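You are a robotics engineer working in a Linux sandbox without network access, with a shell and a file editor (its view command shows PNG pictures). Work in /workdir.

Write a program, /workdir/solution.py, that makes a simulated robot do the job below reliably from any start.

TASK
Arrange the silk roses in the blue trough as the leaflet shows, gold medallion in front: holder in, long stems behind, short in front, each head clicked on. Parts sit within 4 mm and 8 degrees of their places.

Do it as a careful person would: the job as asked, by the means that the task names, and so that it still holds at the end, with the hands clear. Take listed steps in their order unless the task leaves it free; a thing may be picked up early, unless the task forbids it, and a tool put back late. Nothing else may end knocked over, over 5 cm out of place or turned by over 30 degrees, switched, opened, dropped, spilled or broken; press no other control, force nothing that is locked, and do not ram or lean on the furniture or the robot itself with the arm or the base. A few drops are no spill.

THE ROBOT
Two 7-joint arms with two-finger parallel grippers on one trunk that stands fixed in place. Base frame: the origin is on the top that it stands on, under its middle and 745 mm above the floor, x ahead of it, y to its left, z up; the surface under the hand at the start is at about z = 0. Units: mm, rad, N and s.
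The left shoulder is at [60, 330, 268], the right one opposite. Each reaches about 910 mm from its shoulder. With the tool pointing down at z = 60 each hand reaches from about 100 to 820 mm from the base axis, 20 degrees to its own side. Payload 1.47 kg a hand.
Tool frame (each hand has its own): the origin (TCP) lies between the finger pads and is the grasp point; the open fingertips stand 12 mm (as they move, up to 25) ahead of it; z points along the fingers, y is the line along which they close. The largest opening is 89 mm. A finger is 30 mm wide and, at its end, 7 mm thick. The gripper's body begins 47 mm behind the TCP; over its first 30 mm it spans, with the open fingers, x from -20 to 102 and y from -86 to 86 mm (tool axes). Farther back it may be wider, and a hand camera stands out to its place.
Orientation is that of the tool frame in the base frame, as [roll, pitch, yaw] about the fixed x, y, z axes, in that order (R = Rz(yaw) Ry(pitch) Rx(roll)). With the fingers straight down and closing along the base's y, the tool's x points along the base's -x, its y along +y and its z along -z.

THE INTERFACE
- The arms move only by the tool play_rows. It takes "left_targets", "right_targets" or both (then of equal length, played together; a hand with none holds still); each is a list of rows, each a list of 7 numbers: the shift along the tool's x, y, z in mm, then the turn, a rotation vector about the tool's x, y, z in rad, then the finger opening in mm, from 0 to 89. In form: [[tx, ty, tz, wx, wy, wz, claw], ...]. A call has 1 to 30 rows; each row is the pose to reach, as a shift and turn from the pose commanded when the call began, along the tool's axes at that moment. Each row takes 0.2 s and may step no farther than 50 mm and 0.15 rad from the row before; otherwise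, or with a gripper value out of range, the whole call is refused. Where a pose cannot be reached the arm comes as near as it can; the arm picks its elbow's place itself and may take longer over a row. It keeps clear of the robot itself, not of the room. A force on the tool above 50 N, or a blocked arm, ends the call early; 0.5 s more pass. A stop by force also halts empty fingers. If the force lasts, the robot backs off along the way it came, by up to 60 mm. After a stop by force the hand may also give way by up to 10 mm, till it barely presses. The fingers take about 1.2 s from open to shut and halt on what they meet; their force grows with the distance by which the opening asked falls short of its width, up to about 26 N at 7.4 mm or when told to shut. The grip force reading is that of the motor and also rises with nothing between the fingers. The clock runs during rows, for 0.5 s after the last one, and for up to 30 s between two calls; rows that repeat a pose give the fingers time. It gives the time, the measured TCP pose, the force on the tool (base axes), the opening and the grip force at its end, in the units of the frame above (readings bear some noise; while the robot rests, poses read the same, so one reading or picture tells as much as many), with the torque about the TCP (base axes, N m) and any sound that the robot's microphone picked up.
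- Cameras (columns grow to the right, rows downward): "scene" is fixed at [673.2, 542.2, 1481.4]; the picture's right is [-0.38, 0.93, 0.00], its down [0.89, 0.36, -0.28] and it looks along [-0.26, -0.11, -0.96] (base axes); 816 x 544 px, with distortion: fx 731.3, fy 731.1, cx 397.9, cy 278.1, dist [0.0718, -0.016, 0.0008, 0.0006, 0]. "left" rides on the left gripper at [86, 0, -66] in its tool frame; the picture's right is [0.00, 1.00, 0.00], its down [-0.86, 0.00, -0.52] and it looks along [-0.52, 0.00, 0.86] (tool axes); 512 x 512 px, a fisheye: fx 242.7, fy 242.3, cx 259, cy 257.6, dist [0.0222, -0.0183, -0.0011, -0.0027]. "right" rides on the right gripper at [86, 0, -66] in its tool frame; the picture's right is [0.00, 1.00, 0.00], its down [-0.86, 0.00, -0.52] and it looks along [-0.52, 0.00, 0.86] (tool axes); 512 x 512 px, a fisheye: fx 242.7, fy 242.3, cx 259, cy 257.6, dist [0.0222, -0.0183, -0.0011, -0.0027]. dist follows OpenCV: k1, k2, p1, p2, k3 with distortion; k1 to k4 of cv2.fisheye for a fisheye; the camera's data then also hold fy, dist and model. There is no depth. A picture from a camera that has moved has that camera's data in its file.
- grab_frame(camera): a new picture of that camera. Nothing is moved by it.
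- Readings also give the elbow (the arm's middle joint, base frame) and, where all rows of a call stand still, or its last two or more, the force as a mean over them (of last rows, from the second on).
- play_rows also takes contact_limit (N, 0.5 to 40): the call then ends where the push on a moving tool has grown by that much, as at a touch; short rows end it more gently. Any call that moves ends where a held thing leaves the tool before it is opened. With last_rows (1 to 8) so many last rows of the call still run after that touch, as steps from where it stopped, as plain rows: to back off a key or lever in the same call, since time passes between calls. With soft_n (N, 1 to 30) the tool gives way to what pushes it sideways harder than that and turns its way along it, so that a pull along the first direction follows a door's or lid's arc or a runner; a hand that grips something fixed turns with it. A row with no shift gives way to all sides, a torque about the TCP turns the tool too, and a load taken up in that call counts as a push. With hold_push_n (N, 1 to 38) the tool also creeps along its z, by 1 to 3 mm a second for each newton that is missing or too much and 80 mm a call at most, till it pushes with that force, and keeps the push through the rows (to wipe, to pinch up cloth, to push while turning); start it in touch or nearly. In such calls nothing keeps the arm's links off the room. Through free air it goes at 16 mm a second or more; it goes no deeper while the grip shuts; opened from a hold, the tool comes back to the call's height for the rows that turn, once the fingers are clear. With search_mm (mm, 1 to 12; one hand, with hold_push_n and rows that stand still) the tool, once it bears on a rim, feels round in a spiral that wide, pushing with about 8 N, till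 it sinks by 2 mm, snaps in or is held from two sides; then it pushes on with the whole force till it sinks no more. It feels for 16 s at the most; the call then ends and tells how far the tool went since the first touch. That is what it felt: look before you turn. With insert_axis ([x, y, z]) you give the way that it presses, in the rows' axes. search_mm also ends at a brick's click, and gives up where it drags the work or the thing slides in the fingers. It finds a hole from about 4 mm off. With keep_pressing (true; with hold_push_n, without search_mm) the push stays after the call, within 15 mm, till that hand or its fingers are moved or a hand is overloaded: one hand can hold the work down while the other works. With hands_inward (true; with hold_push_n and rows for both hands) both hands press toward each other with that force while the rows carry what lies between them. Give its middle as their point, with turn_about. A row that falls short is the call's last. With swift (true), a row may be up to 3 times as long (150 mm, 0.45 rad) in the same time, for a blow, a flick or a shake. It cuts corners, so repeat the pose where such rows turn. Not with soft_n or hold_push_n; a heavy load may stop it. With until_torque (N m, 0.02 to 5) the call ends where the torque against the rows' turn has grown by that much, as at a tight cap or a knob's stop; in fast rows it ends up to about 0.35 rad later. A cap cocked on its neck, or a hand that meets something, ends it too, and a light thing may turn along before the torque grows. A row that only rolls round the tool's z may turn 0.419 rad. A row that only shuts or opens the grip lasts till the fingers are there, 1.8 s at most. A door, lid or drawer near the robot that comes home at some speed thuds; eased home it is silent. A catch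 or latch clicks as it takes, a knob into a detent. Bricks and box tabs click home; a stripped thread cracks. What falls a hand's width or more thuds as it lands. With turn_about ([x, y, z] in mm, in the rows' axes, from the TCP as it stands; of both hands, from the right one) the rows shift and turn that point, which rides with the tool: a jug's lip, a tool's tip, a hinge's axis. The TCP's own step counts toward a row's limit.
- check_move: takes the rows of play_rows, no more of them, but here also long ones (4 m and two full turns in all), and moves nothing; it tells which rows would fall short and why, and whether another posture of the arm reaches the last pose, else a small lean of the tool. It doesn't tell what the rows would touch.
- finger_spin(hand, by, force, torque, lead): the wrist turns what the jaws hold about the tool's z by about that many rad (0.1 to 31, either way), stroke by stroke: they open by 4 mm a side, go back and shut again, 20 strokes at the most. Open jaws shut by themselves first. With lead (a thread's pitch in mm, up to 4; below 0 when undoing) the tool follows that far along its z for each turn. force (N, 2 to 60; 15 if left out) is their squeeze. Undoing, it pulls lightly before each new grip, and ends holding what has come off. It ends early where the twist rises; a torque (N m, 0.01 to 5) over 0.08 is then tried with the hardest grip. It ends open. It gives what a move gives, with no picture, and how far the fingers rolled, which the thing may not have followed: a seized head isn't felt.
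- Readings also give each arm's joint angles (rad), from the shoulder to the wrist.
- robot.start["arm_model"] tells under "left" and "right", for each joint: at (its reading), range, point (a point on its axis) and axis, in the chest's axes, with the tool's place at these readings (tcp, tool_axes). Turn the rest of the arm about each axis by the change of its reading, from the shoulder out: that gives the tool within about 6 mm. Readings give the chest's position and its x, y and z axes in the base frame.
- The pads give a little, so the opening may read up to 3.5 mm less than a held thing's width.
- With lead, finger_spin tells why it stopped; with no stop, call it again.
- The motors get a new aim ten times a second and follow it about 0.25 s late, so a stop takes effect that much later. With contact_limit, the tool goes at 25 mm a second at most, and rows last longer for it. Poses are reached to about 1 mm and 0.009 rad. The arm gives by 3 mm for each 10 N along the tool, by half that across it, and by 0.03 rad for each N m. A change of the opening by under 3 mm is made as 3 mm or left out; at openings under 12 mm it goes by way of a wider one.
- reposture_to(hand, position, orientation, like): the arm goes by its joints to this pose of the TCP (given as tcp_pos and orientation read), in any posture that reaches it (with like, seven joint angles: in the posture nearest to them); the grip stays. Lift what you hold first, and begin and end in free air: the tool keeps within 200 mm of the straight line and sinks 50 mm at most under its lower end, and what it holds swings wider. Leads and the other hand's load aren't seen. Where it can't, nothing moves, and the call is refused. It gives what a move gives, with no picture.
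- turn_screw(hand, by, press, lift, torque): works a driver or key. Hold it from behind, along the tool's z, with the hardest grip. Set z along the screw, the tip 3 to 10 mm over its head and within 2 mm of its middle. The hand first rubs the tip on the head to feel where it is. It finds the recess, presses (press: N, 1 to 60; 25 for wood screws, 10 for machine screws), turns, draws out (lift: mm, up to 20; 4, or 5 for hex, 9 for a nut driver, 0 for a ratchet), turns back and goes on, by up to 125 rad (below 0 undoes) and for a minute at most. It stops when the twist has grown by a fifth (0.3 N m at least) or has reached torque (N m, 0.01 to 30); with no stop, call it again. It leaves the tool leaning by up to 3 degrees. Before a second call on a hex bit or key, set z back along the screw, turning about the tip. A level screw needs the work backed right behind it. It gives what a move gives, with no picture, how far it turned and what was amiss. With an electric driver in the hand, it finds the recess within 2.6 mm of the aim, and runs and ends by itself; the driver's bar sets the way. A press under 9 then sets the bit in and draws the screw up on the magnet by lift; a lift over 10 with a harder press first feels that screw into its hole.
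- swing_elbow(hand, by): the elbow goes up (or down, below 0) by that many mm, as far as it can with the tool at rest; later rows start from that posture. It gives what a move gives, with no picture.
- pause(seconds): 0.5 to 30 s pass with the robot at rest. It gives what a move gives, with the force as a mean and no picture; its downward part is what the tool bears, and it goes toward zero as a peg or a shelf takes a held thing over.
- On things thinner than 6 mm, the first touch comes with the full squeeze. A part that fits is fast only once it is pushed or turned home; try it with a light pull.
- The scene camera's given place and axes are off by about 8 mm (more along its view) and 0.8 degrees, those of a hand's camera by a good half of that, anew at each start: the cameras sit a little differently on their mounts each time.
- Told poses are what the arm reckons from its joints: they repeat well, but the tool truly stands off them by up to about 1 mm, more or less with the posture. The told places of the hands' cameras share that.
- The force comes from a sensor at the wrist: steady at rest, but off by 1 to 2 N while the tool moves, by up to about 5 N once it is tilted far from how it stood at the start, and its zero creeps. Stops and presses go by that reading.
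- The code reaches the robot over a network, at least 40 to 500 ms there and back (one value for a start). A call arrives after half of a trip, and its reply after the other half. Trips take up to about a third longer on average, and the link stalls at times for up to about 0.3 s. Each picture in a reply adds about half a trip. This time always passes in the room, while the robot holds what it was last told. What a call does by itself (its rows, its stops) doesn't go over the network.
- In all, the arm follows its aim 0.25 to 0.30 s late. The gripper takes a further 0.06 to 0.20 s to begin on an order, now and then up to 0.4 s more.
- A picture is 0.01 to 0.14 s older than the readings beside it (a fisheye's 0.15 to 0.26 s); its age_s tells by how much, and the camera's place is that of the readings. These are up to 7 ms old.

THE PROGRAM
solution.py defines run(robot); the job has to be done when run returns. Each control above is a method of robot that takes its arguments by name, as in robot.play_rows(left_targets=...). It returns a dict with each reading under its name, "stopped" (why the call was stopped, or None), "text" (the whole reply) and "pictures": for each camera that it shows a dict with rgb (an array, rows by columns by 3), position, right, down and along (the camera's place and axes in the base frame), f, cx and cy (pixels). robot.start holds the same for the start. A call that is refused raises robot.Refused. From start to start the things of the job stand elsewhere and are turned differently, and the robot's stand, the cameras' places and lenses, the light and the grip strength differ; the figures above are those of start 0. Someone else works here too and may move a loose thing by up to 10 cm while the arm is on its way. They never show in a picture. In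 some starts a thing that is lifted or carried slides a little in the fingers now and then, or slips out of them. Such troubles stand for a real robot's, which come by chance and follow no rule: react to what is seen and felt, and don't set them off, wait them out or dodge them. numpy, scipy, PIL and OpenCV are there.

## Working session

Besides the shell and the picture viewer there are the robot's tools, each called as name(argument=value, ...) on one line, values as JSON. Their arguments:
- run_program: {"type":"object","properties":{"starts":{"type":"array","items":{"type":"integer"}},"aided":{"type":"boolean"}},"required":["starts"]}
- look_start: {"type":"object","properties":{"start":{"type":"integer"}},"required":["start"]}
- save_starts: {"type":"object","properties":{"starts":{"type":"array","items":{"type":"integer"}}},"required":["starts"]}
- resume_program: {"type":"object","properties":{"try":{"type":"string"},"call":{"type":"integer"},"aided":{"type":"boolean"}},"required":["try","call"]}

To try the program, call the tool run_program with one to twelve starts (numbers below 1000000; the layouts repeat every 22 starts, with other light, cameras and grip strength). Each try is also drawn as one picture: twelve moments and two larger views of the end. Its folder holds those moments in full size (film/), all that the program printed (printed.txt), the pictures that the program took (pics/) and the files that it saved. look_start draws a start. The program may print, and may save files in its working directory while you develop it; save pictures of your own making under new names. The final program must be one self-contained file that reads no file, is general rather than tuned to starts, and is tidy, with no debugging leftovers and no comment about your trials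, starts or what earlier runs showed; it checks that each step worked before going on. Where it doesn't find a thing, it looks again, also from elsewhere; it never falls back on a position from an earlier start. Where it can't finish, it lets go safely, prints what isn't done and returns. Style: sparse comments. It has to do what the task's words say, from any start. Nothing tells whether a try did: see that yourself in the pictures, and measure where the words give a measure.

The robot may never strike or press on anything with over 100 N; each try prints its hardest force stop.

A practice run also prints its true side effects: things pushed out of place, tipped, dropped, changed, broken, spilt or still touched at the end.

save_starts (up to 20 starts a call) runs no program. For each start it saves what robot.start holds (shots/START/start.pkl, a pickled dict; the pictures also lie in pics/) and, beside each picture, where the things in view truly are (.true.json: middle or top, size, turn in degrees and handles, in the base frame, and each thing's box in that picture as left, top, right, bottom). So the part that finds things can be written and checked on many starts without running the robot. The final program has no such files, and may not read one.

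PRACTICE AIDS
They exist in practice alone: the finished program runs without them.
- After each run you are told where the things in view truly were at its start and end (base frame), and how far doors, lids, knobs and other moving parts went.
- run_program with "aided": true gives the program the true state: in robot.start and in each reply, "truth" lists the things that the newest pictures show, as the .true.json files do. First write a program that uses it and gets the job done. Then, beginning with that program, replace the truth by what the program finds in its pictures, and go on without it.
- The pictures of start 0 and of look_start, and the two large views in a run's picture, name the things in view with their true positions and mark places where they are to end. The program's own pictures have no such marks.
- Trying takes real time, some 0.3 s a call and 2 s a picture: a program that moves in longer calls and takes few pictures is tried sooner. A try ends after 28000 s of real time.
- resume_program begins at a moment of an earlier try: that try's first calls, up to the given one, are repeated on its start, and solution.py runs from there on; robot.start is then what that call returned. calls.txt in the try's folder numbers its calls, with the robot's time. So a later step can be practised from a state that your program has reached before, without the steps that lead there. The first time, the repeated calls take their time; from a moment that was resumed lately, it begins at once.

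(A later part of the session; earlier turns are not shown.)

run_program(starts=[2233,2234,2235,2236,2237,2239,2240,2241,2242,2243,2258,2260])

```text
start 2233: the program ran to its end; ended at 854 s after 514 calls; force stops 0; side effects: none; picture: runs/097_start2233/film.png
truly, at the start (base frame, mm): blue flower trough middle [263.0, 199.0, 47.0], turned -61.0 degrees; green stem holder middle [418.0, 238.0, 43.0], turned 91.0 degrees; long rose stem middle [254.0, -95.0, 73.0], turned -179.0 degrees; long rose stem middle [253.0, -20.0, 73.0], turned -179.0 degrees; long rose stem middle [252.0, 55.0, 73.0], turned -179.0 degrees; short rose stem middle [384.0, -92.0, 56.0], turned -179.0 degrees; short rose stem middle [383.0, -17.0, 56.0], turned -179.0 degrees; short rose stem middle [382.0, 58.0, 56.0], turned -179.0 degrees; white silk rose middle [373.0, 495.0, 42.0], turned 91.0 degrees; red silk rose middle [255.0, 410.0, 42.0], turned 91.0 degrees; white silk rose middle [252.0, 574.0, 42.0], turned 91.0 degrees; pink silk rose middle [375.0, 413.0, 42.0], turned 91.0 degrees; yellow silk rose middle [372.0, 577.0, 42.0], turned 91.0 degrees; pink silk rose middle [253.0, 492.0, 42.0], turned 91.0 degrees; brown work board middle [318.0, 237.0, 16.0], turned 91.0 degrees
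truly, at the end (base frame, mm): blue flower trough middle [263.0, 198.0, 47.0], turned -61.0 degrees; green stem holder middle [262.0, 198.0, 70.0], turned 118.0 degrees; long rose stem middle [257.0, 269.0, 108.0], turned -62.0 degrees; long rose stem middle [318.0, 153.0, 108.0], turned -63.0 degrees; long rose stem middle [286.0, 211.0, 108.0], turned -63.0 degrees; short rose stem middle [207.0, 243.0, 91.0], turned -63.0 degrees; short rose stem middle [269.0, 127.0, 91.0], turned -63.0 degrees; short rose stem middle [237.0, 185.0, 91.0], turned -63.0 degrees; white silk rose middle [257.0, 269.0, 185.0], turned -64.0 degrees; red silk rose middle [286.0, 211.0, 185.0], turned -62.0 degrees; white silk rose middle [318.0, 153.0, 185.0], turned -62.0 degrees; pink silk rose middle [207.0, 243.0, 150.0], turned -63.0 degrees; yellow silk rose middle [237.0, 185.0, 150.0], turned -61.0 degrees; pink silk rose middle [269.0, 127.0, 150.0], turned -63.0 degrees; brown work board middle [318.0, 237.0, 16.0], turned 91.0 degrees

start 2234: the program ran to its end; ended at 780 s after 537 calls; force stops 0; side effects: none; picture: runs/097_start2234/film.png
truly, at the start (base frame, mm): blue flower trough middle [305.0, 280.0, 47.0], turned 90.0 degrees; green stem holder middle [450.0, 279.0, 43.0], turned 90.0 degrees; long rose stem middle [278.0, -50.0, 73.0], turned 180.0 degrees; long rose stem middle [279.0, 25.0, 73.0], turned 180.0 degrees; long rose stem middle [279.0, 100.0, 73.0], turned 180.0 degrees; short rose stem middle [408.0, -51.0, 56.0], turned 180.0 degrees; short rose stem middle [409.0, 24.0, 56.0], turned 180.0 degrees; short rose stem middle [409.0, 99.0, 56.0], turned 180.0 degrees; white silk rose middle [412.0, 536.0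, 42.0], turned 90.0 degrees; red silk rose middle [291.0, 455.0, 42.0], turned 90.0 degrees; white silk rose middle [292.0, 619.0, 42.0], turned 90.0 degrees; pink silk rose middle [411.0, 454.0, 42.0], turned 90.0 degrees; yellow silk rose middle [412.0, 618.0, 42.0], turned 90.0 degrees; pink silk rose middle [292.0, 537.0, 42.0], turned 90.0 degrees; rose leaflet middle [59.0, 650.0, 133.0], turned 88.0 degrees; brown work board middle [350.0, 279.0, 16.0], turned 90.0 degrees
truly, at the end (base frame, mm): blue flower trough middle [305.0, 279.0, 47.0], turned 90.0 degrees; green stem holder middle [307.0, 280.0, 70.0], turned 89.0 degrees; long rose stem middle [279.0, 213.0, 108.0], turned 86.0 degrees; long rose stem middle [280.0, 346.0, 108.0], turned 89.0 degrees; long rose stem middle [279.0, 280.0, 108.0], turned 88.0 degrees; short rose stem middle [334.0, 213.0, 91.0], turned 88.0 degrees; short rose stem middle [336.0, 346.0, 91.0], turned 88.0 degrees; short rose stem middle [335.0, 280.0, 91.0], turned 88.0 degrees; white silk rose middle [279.0, 213.0, 185.0], turned 89.0 degrees; red silk rose middle [279.0, 281.0, 185.0], turned 89.0 degrees; white silk rose middle [280.0, 346.0, 185.0], turned 88.0 degrees; pink silk rose middle [334.0, 213.0, 150.0], turned 88.0 degrees; yellow silk rose middle [335.0, 280.0, 150.0], turned 90.0 degrees; pink silk rose middle [336.0, 346.0, 150.0], turned 89.0 degrees; brown work board middle [350.0, 279.0, 16.0], turned 90.0 degrees

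start 2235: the program ran to its end; ended at 782 s after 519 calls; force stops 0; side effects: none; picture: runs/097_start2235/film.png
truly, at the start (base frame, mm): blue flower trough middle [305.0, 249.0, 47.0], turned 86.0 degrees; green stem holder middle [449.0, 241.0, 43.0], turned 86.0 degrees; long rose stem middle [259.0, -78.0, 73.0], turned 176.0 degrees; long rose stem middle [264.0, -3.0, 73.0], turned 176.0 degrees; long rose stem middle [268.0, 71.0, 73.0], turned 176.0 degrees; short rose stem middle [389.0, -86.0, 56.0], turned 176.0 degrees; short rose stem middle [394.0, -11.0, 56.0], turned 176.0 degrees; short rose stem middle [398.0, 63.0, 56.0], turned 176.0 degrees; white silk rose middle [425.0, 500.0, 42.0], turned 86.0 degrees; red silk rose middle [300.0, 425.0, 42.0], turned 86.0 degrees; white silk rose middle [310.0, 589.0, 42.0], turned 86.0 degrees; pink silk rose middle [420.0, 418.0, 42.0], turned 86.0 degrees; yellow silk rose middle [430.0, 581.0, 42.0], turned 86.0 degrees; pink silk rose middle [305.0, 507.0, 42.0], turned 86.0 degrees; brown work board middle [349.0, 247.0, 16.0], turned 86.0 degrees
truly, at the end (base frame, mm): blue flower trough middle [304.0, 249.0, 47.0], turned 86.0 degrees; green stem holder middle [305.0, 249.0, 70.0], turned 87.0 degrees; long rose stem middle [274.0, 185.0, 108.0], turned 85.0 degrees; long rose stem middle [280.0, 317.0, 108.0], turned 86.0 degrees; short rose stem middle [329.0, 182.0, 91.0], turned 87.0 degrees; short rose stem middle [337.0, 314.0, 91.0], turned 88.0 degrees; short rose stem middle [333.0, 248.0, 91.0], turned 86.0 degrees; white silk rose middle [274.0, 185.0, 185.0], turned 86.0 degrees; red silk rose middle [277.0, 251.0, 185.0], turned 86.0 degrees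; white silk rose middle [280.0, 317.0, 185.0], turned 86.0 degrees; pink silk rose middle [329.0, 182.0, 150.0], turned 86.0 degrees; yellow silk rose middle [333.0, 248.0, 150.0], turned 86.0 degrees; pink silk rose middle [337.0, 314.0, 150.0], turned 86.0 degrees; brown work board middle [349.0, 247.0, 16.0], turned 86.0 degrees

start 2236: the program ran to its end; ended at 1015 s after 576 calls; force stops 0; side effects: none; picture: runs/097_start2236/film.png
truly, at the start (base frame, mm): blue flower trough middle [311.0, 327.0, 47.0], turned 91.0 degrees; green stem holder middle [456.0, 330.0, 43.0], turned 91.0 degrees; long rose stem middle [281.0, -20.0, 22.0], turned 55.0 degrees; long rose stem middle [291.0, 72.0, 73.0], turned -179.0 degrees; long rose stem middle [289.0, 147.0, 73.0], turned -179.0 degrees; short rose stem middle [422.0, 0.0, 56.0], turned -179.0 degrees; short rose stem middle [421.0, 74.0, 56.0], turned -179.0 degrees; short rose stem middle [419.0, 149.0, 56.0], turned -179.0 degrees; white silk rose middle [411.0, 586.0, 42.0], turned 91.0 degrees; red silk rose middle [292.0, 502.0, 42.0], turned 91.0 degrees; white silk rose middle [289.0, 666.0, 42.0], turned 91.0 degrees; pink silk rose middle [412.0, 504.0, 42.0], turned 91.0 degrees; yellow silk rose middle [409.0, 668.0, 42.0], turned 91.0 degrees; pink silk rose middle [291.0, 584.0, 42.0], turned 91.0 degrees; brown work board middle [356.0, 328.0, 16.0], turned 91.0 degrees
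truly, at the end (base frame, mm): blue flower trough middle [311.0, 327.0, 47.0], turned 91.0 degrees; green stem holder middle [310.0, 327.0, 70.0], turned 91.0 degrees; long rose stem middle [284.0, 261.0, 108.0], turned -89.0 degrees; long rose stem middle [282.0, 392.0, 108.0], turned 90.0 degrees; long rose stem middle [283.0, 326.0, 108.0], turned 90.0 degrees; short rose stem middle [340.0, 261.0, 91.0], turned 90.0 degrees; short rose stem middle [338.0, 393.0, 91.0], turned 91.0 degrees; short rose stem middle [338.0, 328.0, 91.0], turned 90.0 degrees; white silk rose middle [284.0, 261.0, 185.0], turned 90.0 degrees; red silk rose middle [283.0, 326.0, 185.0], turned 91.0 degrees; white silk rose middle [282.0, 392.0, 185.0], turned 91.0 degrees; pink silk rose middle [340.0, 261.0, 150.0], turned 90.0 degrees; yellow silk rose middle [338.0, 328.0, 150.0], turned 91.0 degrees; pink silk rose middle [338.0, 393.0, 150.0], turned 91.0 degrees; brown work board middle [356.0, 328.0, 16.0], turned 91.0 degrees

start 2237: the program ran to its end; ended at 871 s after 559 calls; force stops 0; side effects: none; picture: runs/097_start2237/film.png
truly, at the start (base frame, mm): blue flower trough middle [287.0, 340.0, 47.0], turned -102.0 degrees; green stem holder middle [439.0, 308.0, 43.0], turned 87.0 degrees; long rose stem middle [251.0, -11.0, 73.0], turned 177.0 degrees; long rose stem middle [255.0, 64.0, 73.0], turned 177.0 degrees; long rose stem middle [259.0, 138.0, 73.0], turned 177.0 degrees; short rose stem middle [381.0, -19.0, 56.0], turned 177.0 degrees; short rose stem middle [385.0, 56.0, 56.0], turned 177.0 degrees; short rose stem middle [389.0, 131.0, 56.0], turned 177.0 degrees; white silk rose middle [414.0, 567.0, 42.0], turned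 87.0 degrees; red silk rose middle [290.0, 492.0, 42.0], turned 87.0 degrees; white silk rose middle [299.0, 656.0, 42.0], turned 87.0 degrees; pink silk rose middle [409.0, 485.0, 42.0], turned 87.0 degrees; yellow silk rose middle [419.0, 649.0, 42.0], turned 87.0 degrees; pink silk rose middle [294.0, 574.0, 42.0], turned 87.0 degrees; brown work board middle [340.0, 314.0, 16.0], turned 87.0 degrees
truly, at the end (base frame, mm): blue flower trough middle [287.0, 340.0, 47.0], turned -102.0 degrees; green stem holder middle [287.0, 340.0, 70.0], turned 79.0 degrees; long rose stem middle [327.0, 399.0, 108.0], turned -103.0 degrees; long rose stem middle [302.0, 269.0, 108.0], turned -104.0 degrees; long rose stem middle [315.0, 334.0, 108.0], turned -102.0 degrees; short rose stem middle [272.0, 409.0, 91.0], turned -103.0 degrees; short rose stem middle [246.0, 280.0, 91.0], turned -103.0 degrees; short rose stem middle [259.0, 345.0, 91.0], turned -103.0 degrees; white silk rose middle [327.0, 399.0, 185.0], turned -103.0 degrees; red silk rose middle [315.0, 334.0, 185.0], turned -103.0 degrees; white silk rose middle [302.0, 269.0, 185.0], turned -103.0 degrees; pink silk rose middle [272.0, 409.0, 150.0], turned -102.0 degrees; yellow silk rose middle [259.0, 345.0, 150.0], turned -103.0 degrees; pink silk rose middle [246.0, 280.0, 150.0], turned -104.0 degrees; brown work board middle [340.0, 314.0, 16.0], turned 87.0 degrees; rose leaflet middle [33.0, 667.0, 133.0], turned 91.0 degrees

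start 2239: the program ran to its end; ended at 1186 s after 668 calls; force stops 0; side effects: none; picture: runs/097_start2239/film.png
truly, at the start (base frame, mm): blue flower trough middle [307.0, 314.0, 47.0], turned 88.0 degrees; green stem holder middle [452.0, 310.0, 43.0], turned 88.0 degrees; long rose stem middle [271.0, -15.0, 73.0], turned 178.0 degrees; long rose stem middle [274.0, 60.0, 73.0], turned 178.0 degrees; long rose stem middle [276.0, 135.0, 73.0], turned 178.0 degrees; short rose stem middle [401.0, -19.0, 56.0], turned 178.0 degrees; short rose stem middle [404.0, 56.0, 56.0], turned 178.0 degrees; short rose stem middle [406.0, 131.0, 56.0], turned 178.0 degrees; white silk rose middle [420.0, 568.0, 42.0], turned 88.0 degrees; red silk rose middle [297.0, 490.0, 42.0], turned 88.0 degrees; white silk rose middle [302.0, 653.0, 42.0], turned 88.0 degrees; pink silk rose middle [417.0, 486.0, 42.0], turned 88.0 degrees; yellow silk rose middle [422.0, 650.0, 42.0], turned 88.0 degrees; pink silk rose middle [300.0, 572.0, 42.0], turned 88.0 degrees; brown work board middle [352.0, 313.0, 16.0], turned 88.0 degrees
truly, at the end (base frame, mm): blue flower trough middle [307.0, 314.0, 47.0], turned 88.0 degrees; green stem holder middle [306.0, 314.0, 70.0], turned 89.0 degrees; long rose stem middle [277.0, 250.0, 108.0], turned 87.0 degrees; long rose stem middle [279.0, 381.0, 108.0], turned 87.0 degrees; long rose stem middle [278.0, 315.0, 108.0], turned 87.0 degrees; short rose stem middle [332.0, 248.0, 91.0], turned 87.0 degrees; short rose stem middle [335.0, 380.0, 91.0], turned 87.0 degrees; short rose stem middle [335.0, 313.0, 91.0], turned 86.0 degrees; white silk rose middle [277.0, 250.0, 185.0], turned 87.0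 degrees; red silk rose middle [279.0, 315.0, 185.0], turned 87.0 degrees; white silk rose middle [279.0, 381.0, 185.0], turned 73.0 degrees; pink silk rose middle [332.0, 248.0, 150.0], turned 88.0 degrees; yellow silk rose middle [335.0, 313.0, 150.0], turned 86.0 degrees; pink silk rose middle [335.0, 380.0, 150.0], turned 87.0 degrees; brown work board middle [352.0, 313.0, 16.0], turned 88.0 degrees
white head: it slipped out of the fingers (white)

start 2240: the program ran to its end; ended at 818 s after 548 calls; force stops 0; side effects: none; picture: runs/097_start2240/film.png
truly, at the start (base frame, mm): blue flower trough middle [351.0, 300.0, 47.0], turned 90.0 degrees; green stem holder middle [496.0, 300.0, 43.0], turned 90.0 degrees; long rose stem middle [327.0, -30.0, 73.0], turned -180.0 degrees; long rose stem middle [327.0, 45.0, 73.0], turned -180.0 degrees; long rose stem middle [327.0, 120.0, 73.0], turned -180.0 degrees; short rose stem middle [440.0, -48.0, 56.0], turned -15.0 degrees; short rose stem middle [457.0, 45.0, 56.0], turned -180.0 degrees; short rose stem middle [457.0, 120.0, 56.0], turned -180.0 degrees; white silk rose middle [456.0, 557.0, 42.0], turned 90.0 degrees; red silk rose middle [336.0, 475.0, 42.0], turned 90.0 degrees; white silk rose middle [336.0, 639.0, 42.0], turned 90.0 degrees; pink silk rose middle [456.0, 475.0, 42.0], turned 90.0 degrees; yellow silk rose middle [456.0, 639.0, 42.0], turned 90.0 degrees; pink silk rose middle [336.0, 557.0, 42.0], turned 90.0 degrees; brown work board middle [396.0, 300.0, 16.0], turned 90.0 degrees; rose leaflet middle [15.0, 625.0, 133.0], turned 89.0 degrees
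truly, at the end (base frame, mm): blue flower trough middle [351.0, 300.0, 47.0], turned 90.0 degrees; green stem holder middle [352.0, 301.0, 70.0], turned 90.0 degrees; long rose stem middle [324.0, 236.0, 108.0], turned 89.0 degrees; long rose stem middle [324.0, 367.0, 108.0], turned 91.0 degrees; long rose stem middle [324.0, 302.0, 108.0], turned 89.0 degrees; short rose stem middle [380.0, 368.0, 91.0], turned 89.0 degrees; short rose stem middle [381.0, 236.0, 91.0], turned 89.0 degrees; short rose stem middle [380.0, 302.0, 91.0], turned 89.0 degrees; white silk rose middle [324.0, 236.0, 185.0], turned 89.0 degrees; red silk rose middle [324.0, 302.0, 185.0], turned 89.0 degrees; white silk rose middle [324.0, 366.0, 185.0], turned 89.0 degrees; pink silk rose middle [381.0, 236.0, 150.0], turned 89.0 degrees; yellow silk rose middle [380.0, 302.0, 150.0], turned 89.0 degrees; pink silk rose middle [380.0, 368.0, 150.0], turned 88.0 degrees; brown work board middle [396.0, 300.0, 16.0], turned 90.0 degrees
short stem: it slipped out of the fingers (short)

start 2241: the program ran to its end; ended at 785 s after 508 calls; force stops 0; side effects: none; picture: runs/097_start2241/film.png
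truly, at the start (base frame, mm): blue flower trough middle [349.0, 191.0, 47.0], turned 87.0 degrees; green stem holder middle [494.0, 183.0, 43.0], turned 87.0 degrees; long rose stem middle [307.0, -137.0, 73.0], turned 177.0 degrees; long rose stem middle [311.0, -63.0, 73.0], turned 177.0 degrees; long rose stem middle [315.0, 12.0, 73.0], turned 177.0 degrees; short rose stem middle [437.0, -144.0, 56.0], turned 177.0 degrees; short rose stem middle [441.0, -69.0, 56.0], turned 177.0 degrees; short rose stem middle [445.0, 6.0, 56.0], turned 177.0 degrees; white silk rose middle [467.0, 442.0, 42.0], turned 87.0 degrees; red silk rose middle [343.0, 366.0, 42.0], turned 87.0 degrees; white silk rose middle [352.0, 530.0, 42.0], turned 87.0 degrees; pink silk rose middle [463.0, 360.0, 42.0], turned 87.0 degrees; yellow silk rose middle [472.0, 524.0, 42.0], turned 87.0 degrees; pink silk rose middle [348.0, 448.0, 42.0], turned 87.0 degrees; brown work board middle [394.0, 188.0, 16.0], turned 87.0 degrees
truly, at the end (base frame, mm): blue flower trough middle [349.0, 191.0, 47.0], turned 87.0 degrees; green stem holder middle [349.0, 192.0, 70.0], turned 87.0 degrees; long rose stem middle [317.0, 128.0, 108.0], turned 86.0 degrees; long rose stem middle [325.0, 259.0, 108.0], turned 84.0 degrees; long rose stem middle [321.0, 193.0, 108.0], turned 85.0 degrees; short rose stem middle [372.0, 125.0, 91.0], turned 86.0 degrees; short rose stem middle [381.0, 256.0, 91.0], turned 86.0 degrees; white silk rose middle [317.0, 128.0, 185.0], turned 87.0 degrees; red silk rose middle [321.0, 193.0, 185.0], turned 86.0 degrees; white silk rose middle [325.0, 259.0, 185.0], turned 86.0 degrees; pink silk rose middle [372.0, 125.0, 150.0], turned 87.0 degrees; yellow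 silk rose middle [377.0, 191.0, 150.0], turned 86.0 degrees; pink silk rose middle [381.0, 256.0, 150.0], turned 86.0 degrees; brown work board middle [394.0, 188.0, 16.0], turned 87.0 degrees

start 2242: the program ran to its end; ended at 792 s after 504 calls; force stops 0; side effects: none; picture: runs/097_start2242/film.png
truly, at the start (base frame, mm): blue flower trough middle [388.0, 239.0, 47.0], turned 46.0 degrees; green stem holder middle [492.0, 138.0, 43.0], turned 46.0 degrees; long rose stem middle [140.0, 21.0, 73.0], turned 136.0 degrees; long rose stem middle [192.0, 74.0, 73.0], turned 136.0 degrees; long rose stem middle [245.0, 128.0, 73.0], turned 136.0 degrees; short rose stem middle [233.0, -70.0, 56.0], turned 136.0 degrees; short rose stem middle [285.0, -17.0, 56.0], turned 136.0 degrees; short rose stem middle [338.0, 37.0, 56.0], turned 136.0 degrees; white silk rose middle [643.0, 349.0, 42.0], turned 46.0 degrees; red silk rose middle [500.0, 375.0, 42.0], turned 46.0 degrees; white silk rose middle [615.0, 492.0, 42.0], turned 46.0 degrees; pink silk rose middle [586.0, 291.0, 42.0], turned 46.0 degrees; yellow silk rose middle [701.0, 408.0, 42.0], turned 46.0 degrees; pink silk rose middle [558.0, 433.0, 42.0], turned 46.0 degrees; rose leaflet middle [334.0, 631.0, 133.0], turned 56.0 degrees; brown work board middle [421.0, 208.0, 16.0], turned 46.0 degrees
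truly, at the end (base frame, mm): blue flower trough middle [389.0, 239.0, 47.0], turned 46.0 degrees; green stem holder middle [389.0, 239.0, 70.0], turned 46.0 degrees; long rose stem middle [322.0, 211.0, 108.0], turned 44.0 degrees; long rose stem middle [414.0, 305.0, 108.0], turned 45.0 degrees; long rose stem middle [369.0, 257.0, 108.0], turned 45.0 degrees; short rose stem middle [363.0, 172.0, 91.0], turned 46.0 degrees; short rose stem middle [454.0, 267.0, 91.0], turned 45.0 degrees; short rose stem middle [409.0, 220.0, 91.0], turned 44.0 degrees; white silk rose middle [322.0, 211.0, 185.0], turned 44.0 degrees; red silk rose middle [369.0, 257.0, 185.0], turned 44.0 degrees; white silk rose middle [413.0, 305.0, 185.0], turned 44.0 degrees; pink silk rose middle [363.0, 172.0, 150.0], turned 44.0 degrees; yellow silk rose middle [409.0, 220.0, 150.0], turned 45.0 degrees; pink silk rose middle [454.0, 267.0, 150.0], turned 44.0 degrees; brown work board middle [421.0, 208.0, 16.0], turned 46.0 degrees; rose leaflet middle [334.0, 631.0, 133.0], turned 56.0 degrees

start 2243: the program ran to its end; ended at 682 s after 440 calls; force stops 0; side effects: none; picture: runs/097_start2243/film.png
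truly, at the start (base frame, mm): blue flower trough middle [318.0, 329.0, 47.0], turned 89.0 degrees; green stem holder middle [451.0, 352.0, 43.0], turned -88.0 degrees; long rose stem middle [286.0, 0.0, 73.0], turned 179.0 degrees; long rose stem middle [288.0, 75.0, 73.0], turned 179.0 degrees; long rose stem middle [289.0, 150.0, 73.0], turned 179.0 degrees; short rose stem middle [416.0, -3.0, 56.0], turned 179.0 degrees; short rose stem middle [418.0, 72.0, 56.0], turned 179.0 degrees; short rose stem middle [419.0, 147.0, 56.0], turned 179.0 degrees; white silk rose middle [429.0, 584.0, 42.0], turned 89.0 degrees; red silk rose middle [307.0, 504.0, 42.0], turned 89.0 degrees; white silk rose middle [311.0, 668.0, 42.0], turned 89.0 degrees; pink silk rose middle [427.0, 502.0, 42.0], turned 89.0 degrees; yellow silk rose middle [431.0, 666.0, 42.0], turned 89.0 degrees; pink silk rose middle [309.0, 586.0, 42.0], turned 89.0 degrees; brown work board middle [363.0, 328.0, 16.0], turned 89.0 degrees
truly, at the end (base frame, mm): blue flower trough middle [318.0, 329.0, 47.0], turned 89.0 degrees; green stem holder middle [319.0, 330.0, 70.0], turned -91.0 degrees; long rose stem middle [289.0, 265.0, 108.0], turned 89.0 degrees; long rose stem middle [292.0, 397.0, 108.0], turned 88.0 degrees; long rose stem middle [291.0, 331.0, 108.0], turned 88.0 degrees; short rose stem middle [345.0, 264.0, 91.0], turned 88.0 degrees; short rose stem middle [348.0, 396.0, 91.0], turned 88.0 degrees; short rose stem middle [347.0, 330.0, 91.0], turned 88.0 degrees; white silk rose middle [289.0, 265.0, 185.0], turned 88.0 degrees; red silk rose middle [291.0, 331.0, 185.0], turned 88.0 degrees; white silk rose middle [292.0, 397.0, 185.0], turned 88.0 degrees; pink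 silk rose middle [345.0, 264.0, 150.0], turned 87.0 degrees; yellow silk rose middle [347.0, 330.0, 150.0], turned 86.0 degrees; pink silk rose middle [348.0, 396.0, 150.0], turned 87.0 degrees; brown work board middle [363.0, 328.0, 16.0], turned 89.0 degrees

start 2258: the program ran to its end; ended at 837 s after 507 calls; force stops 0; side effects: none; picture: runs/097_start2258/film.png
truly, at the start (base frame, mm): blue flower trough middle [311.0, 327.0, 47.0], turned 91.0 degrees; green stem holder middle [456.0, 330.0, 43.0], turned 91.0 degrees; long rose stem middle [281.0, -21.0, 22.0], turned 55.0 degrees; long rose stem middle [291.0, 72.0, 73.0], turned -179.0 degrees; long rose stem middle [289.0, 147.0, 73.0], turned -179.0 degrees; short rose stem middle [422.0, -1.0, 56.0], turned -179.0 degrees; short rose stem middle [421.0, 74.0, 56.0], turned -179.0 degrees; short rose stem middle [419.0, 149.0, 56.0], turned -179.0 degrees; white silk rose middle [411.0, 586.0, 42.0], turned 91.0 degrees; red silk rose middle [292.0, 502.0, 42.0], turned 91.0 degrees; white silk rose middle [289.0, 666.0, 42.0], turned 91.0 degrees; pink silk rose middle [412.0, 504.0, 42.0], turned 91.0 degrees; yellow silk rose middle [409.0, 668.0, 42.0], turned 91.0 degrees; pink silk rose middle [291.0, 584.0, 42.0], turned 91.0 degrees; rose leaflet middle [9.0, 658.0, 133.0], turned 89.0 degrees; brown work board middle [356.0, 328.0, 16.0], turned 91.0 degrees
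truly, at the end (base frame, mm): blue flower trough middle [311.0, 327.0, 47.0], turned 91.0 degrees; green stem holder middle [310.0, 328.0, 70.0], turned 91.0 degrees; long rose stem middle [283.0, 262.0, 108.0], turned -89.0 degrees; long rose stem middle [281.0, 393.0, 108.0], turned 90.0 degrees; short rose stem middle [339.0, 263.0, 91.0], turned 90.0 degrees; short rose stem middle [338.0, 328.0, 91.0], turned 91.0 degrees; white silk rose middle [283.0, 262.0, 185.0], turned 92.0 degrees; red silk rose middle [282.0, 327.0, 185.0], turned 91.0 degrees; white silk rose middle [281.0, 392.0, 185.0], turned 92.0 degrees; pink silk rose middle [339.0, 263.0, 150.0], turned 92.0 degrees; yellow silk rose middle [338.0, 328.0, 150.0], turned 91.0 degrees; pink silk rose middle [337.0, 395.0, 150.0], turned 91.0 degrees; brown work board middle [356.0, 328.0, 16.0], turned 91.0 degrees

start 2260: the program ran to its end; ended at 876 s after 497 calls; force stops 0; side effects: none; picture: runs/097_start2260/film.png
truly, at the start (base frame, mm): blue flower trough middle [300.0, 312.0, 47.0], turned 90.0 degrees; green stem holder middle [445.0, 312.0, 43.0], turned 90.0 degrees; long rose stem middle [276.0, -19.0, 73.0], turned -180.0 degrees; long rose stem middle [276.0, 56.0, 73.0], turned -180.0 degrees; long rose stem middle [275.0, 131.0, 73.0], turned -180.0 degrees; short rose stem middle [471.0, -80.0, 11.0], turned 58.0 degrees; short rose stem middle [406.0, 57.0, 56.0], turned -180.0 degrees; short rose stem middle [405.0, 132.0, 56.0], turned -180.0 degrees; white silk rose middle [404.0, 569.0, 42.0], turned 90.0 degrees; red silk rose middle [284.0, 486.0, 42.0], turned 90.0 degrees; white silk rose middle [283.0, 650.0, 42.0], turned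 90.0 degrees; pink silk rose middle [404.0, 487.0, 42.0], turned 90.0 degrees; yellow silk rose middle [403.0, 651.0, 42.0], turned 90.0 degrees; pink silk rose middle [284.0, 568.0, 42.0], turned 90.0 degrees; brown work board middle [345.0, 312.0, 16.0], turned 90.0 degrees
truly, at the end (base frame, mm): blue flower trough middle [300.0, 312.0, 47.0], turned 90.0 degrees; green stem holder middle [299.0, 313.0, 70.0], turned 91.0 degrees; long rose stem middle [273.0, 247.0, 108.0], turned 88.0 degrees; long rose stem middle [270.0, 378.0, 108.0], turned 89.0 degrees; long rose stem middle [272.0, 312.0, 108.0], turned 90.0 degrees; short rose stem middle [328.0, 248.0, 91.0], turned -88.0 degrees; short rose stem middle [326.0, 379.0, 91.0], turned 90.0 degrees; short rose stem middle [328.0, 314.0, 91.0], turned 89.0 degrees; white silk rose middle [273.0, 247.0, 185.0], turned 90.0 degrees; red silk rose middle [272.0, 312.0, 185.0], turned 90.0 degrees; white silk rose middle [270.0, 378.0, 185.0], turned 89.0 degrees; pink silk rose middle [328.0, 248.0, 150.0], turned 90.0 degrees; yellow silk rose middle [328.0, 314.0, 150.0], turned 90.0 degrees; pink silk rose middle [326.0, 379.0, 150.0], turned 90.0 degrees; brown work board middle [345.0, 312.0, 16.0], turned 90.0 degrees
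```

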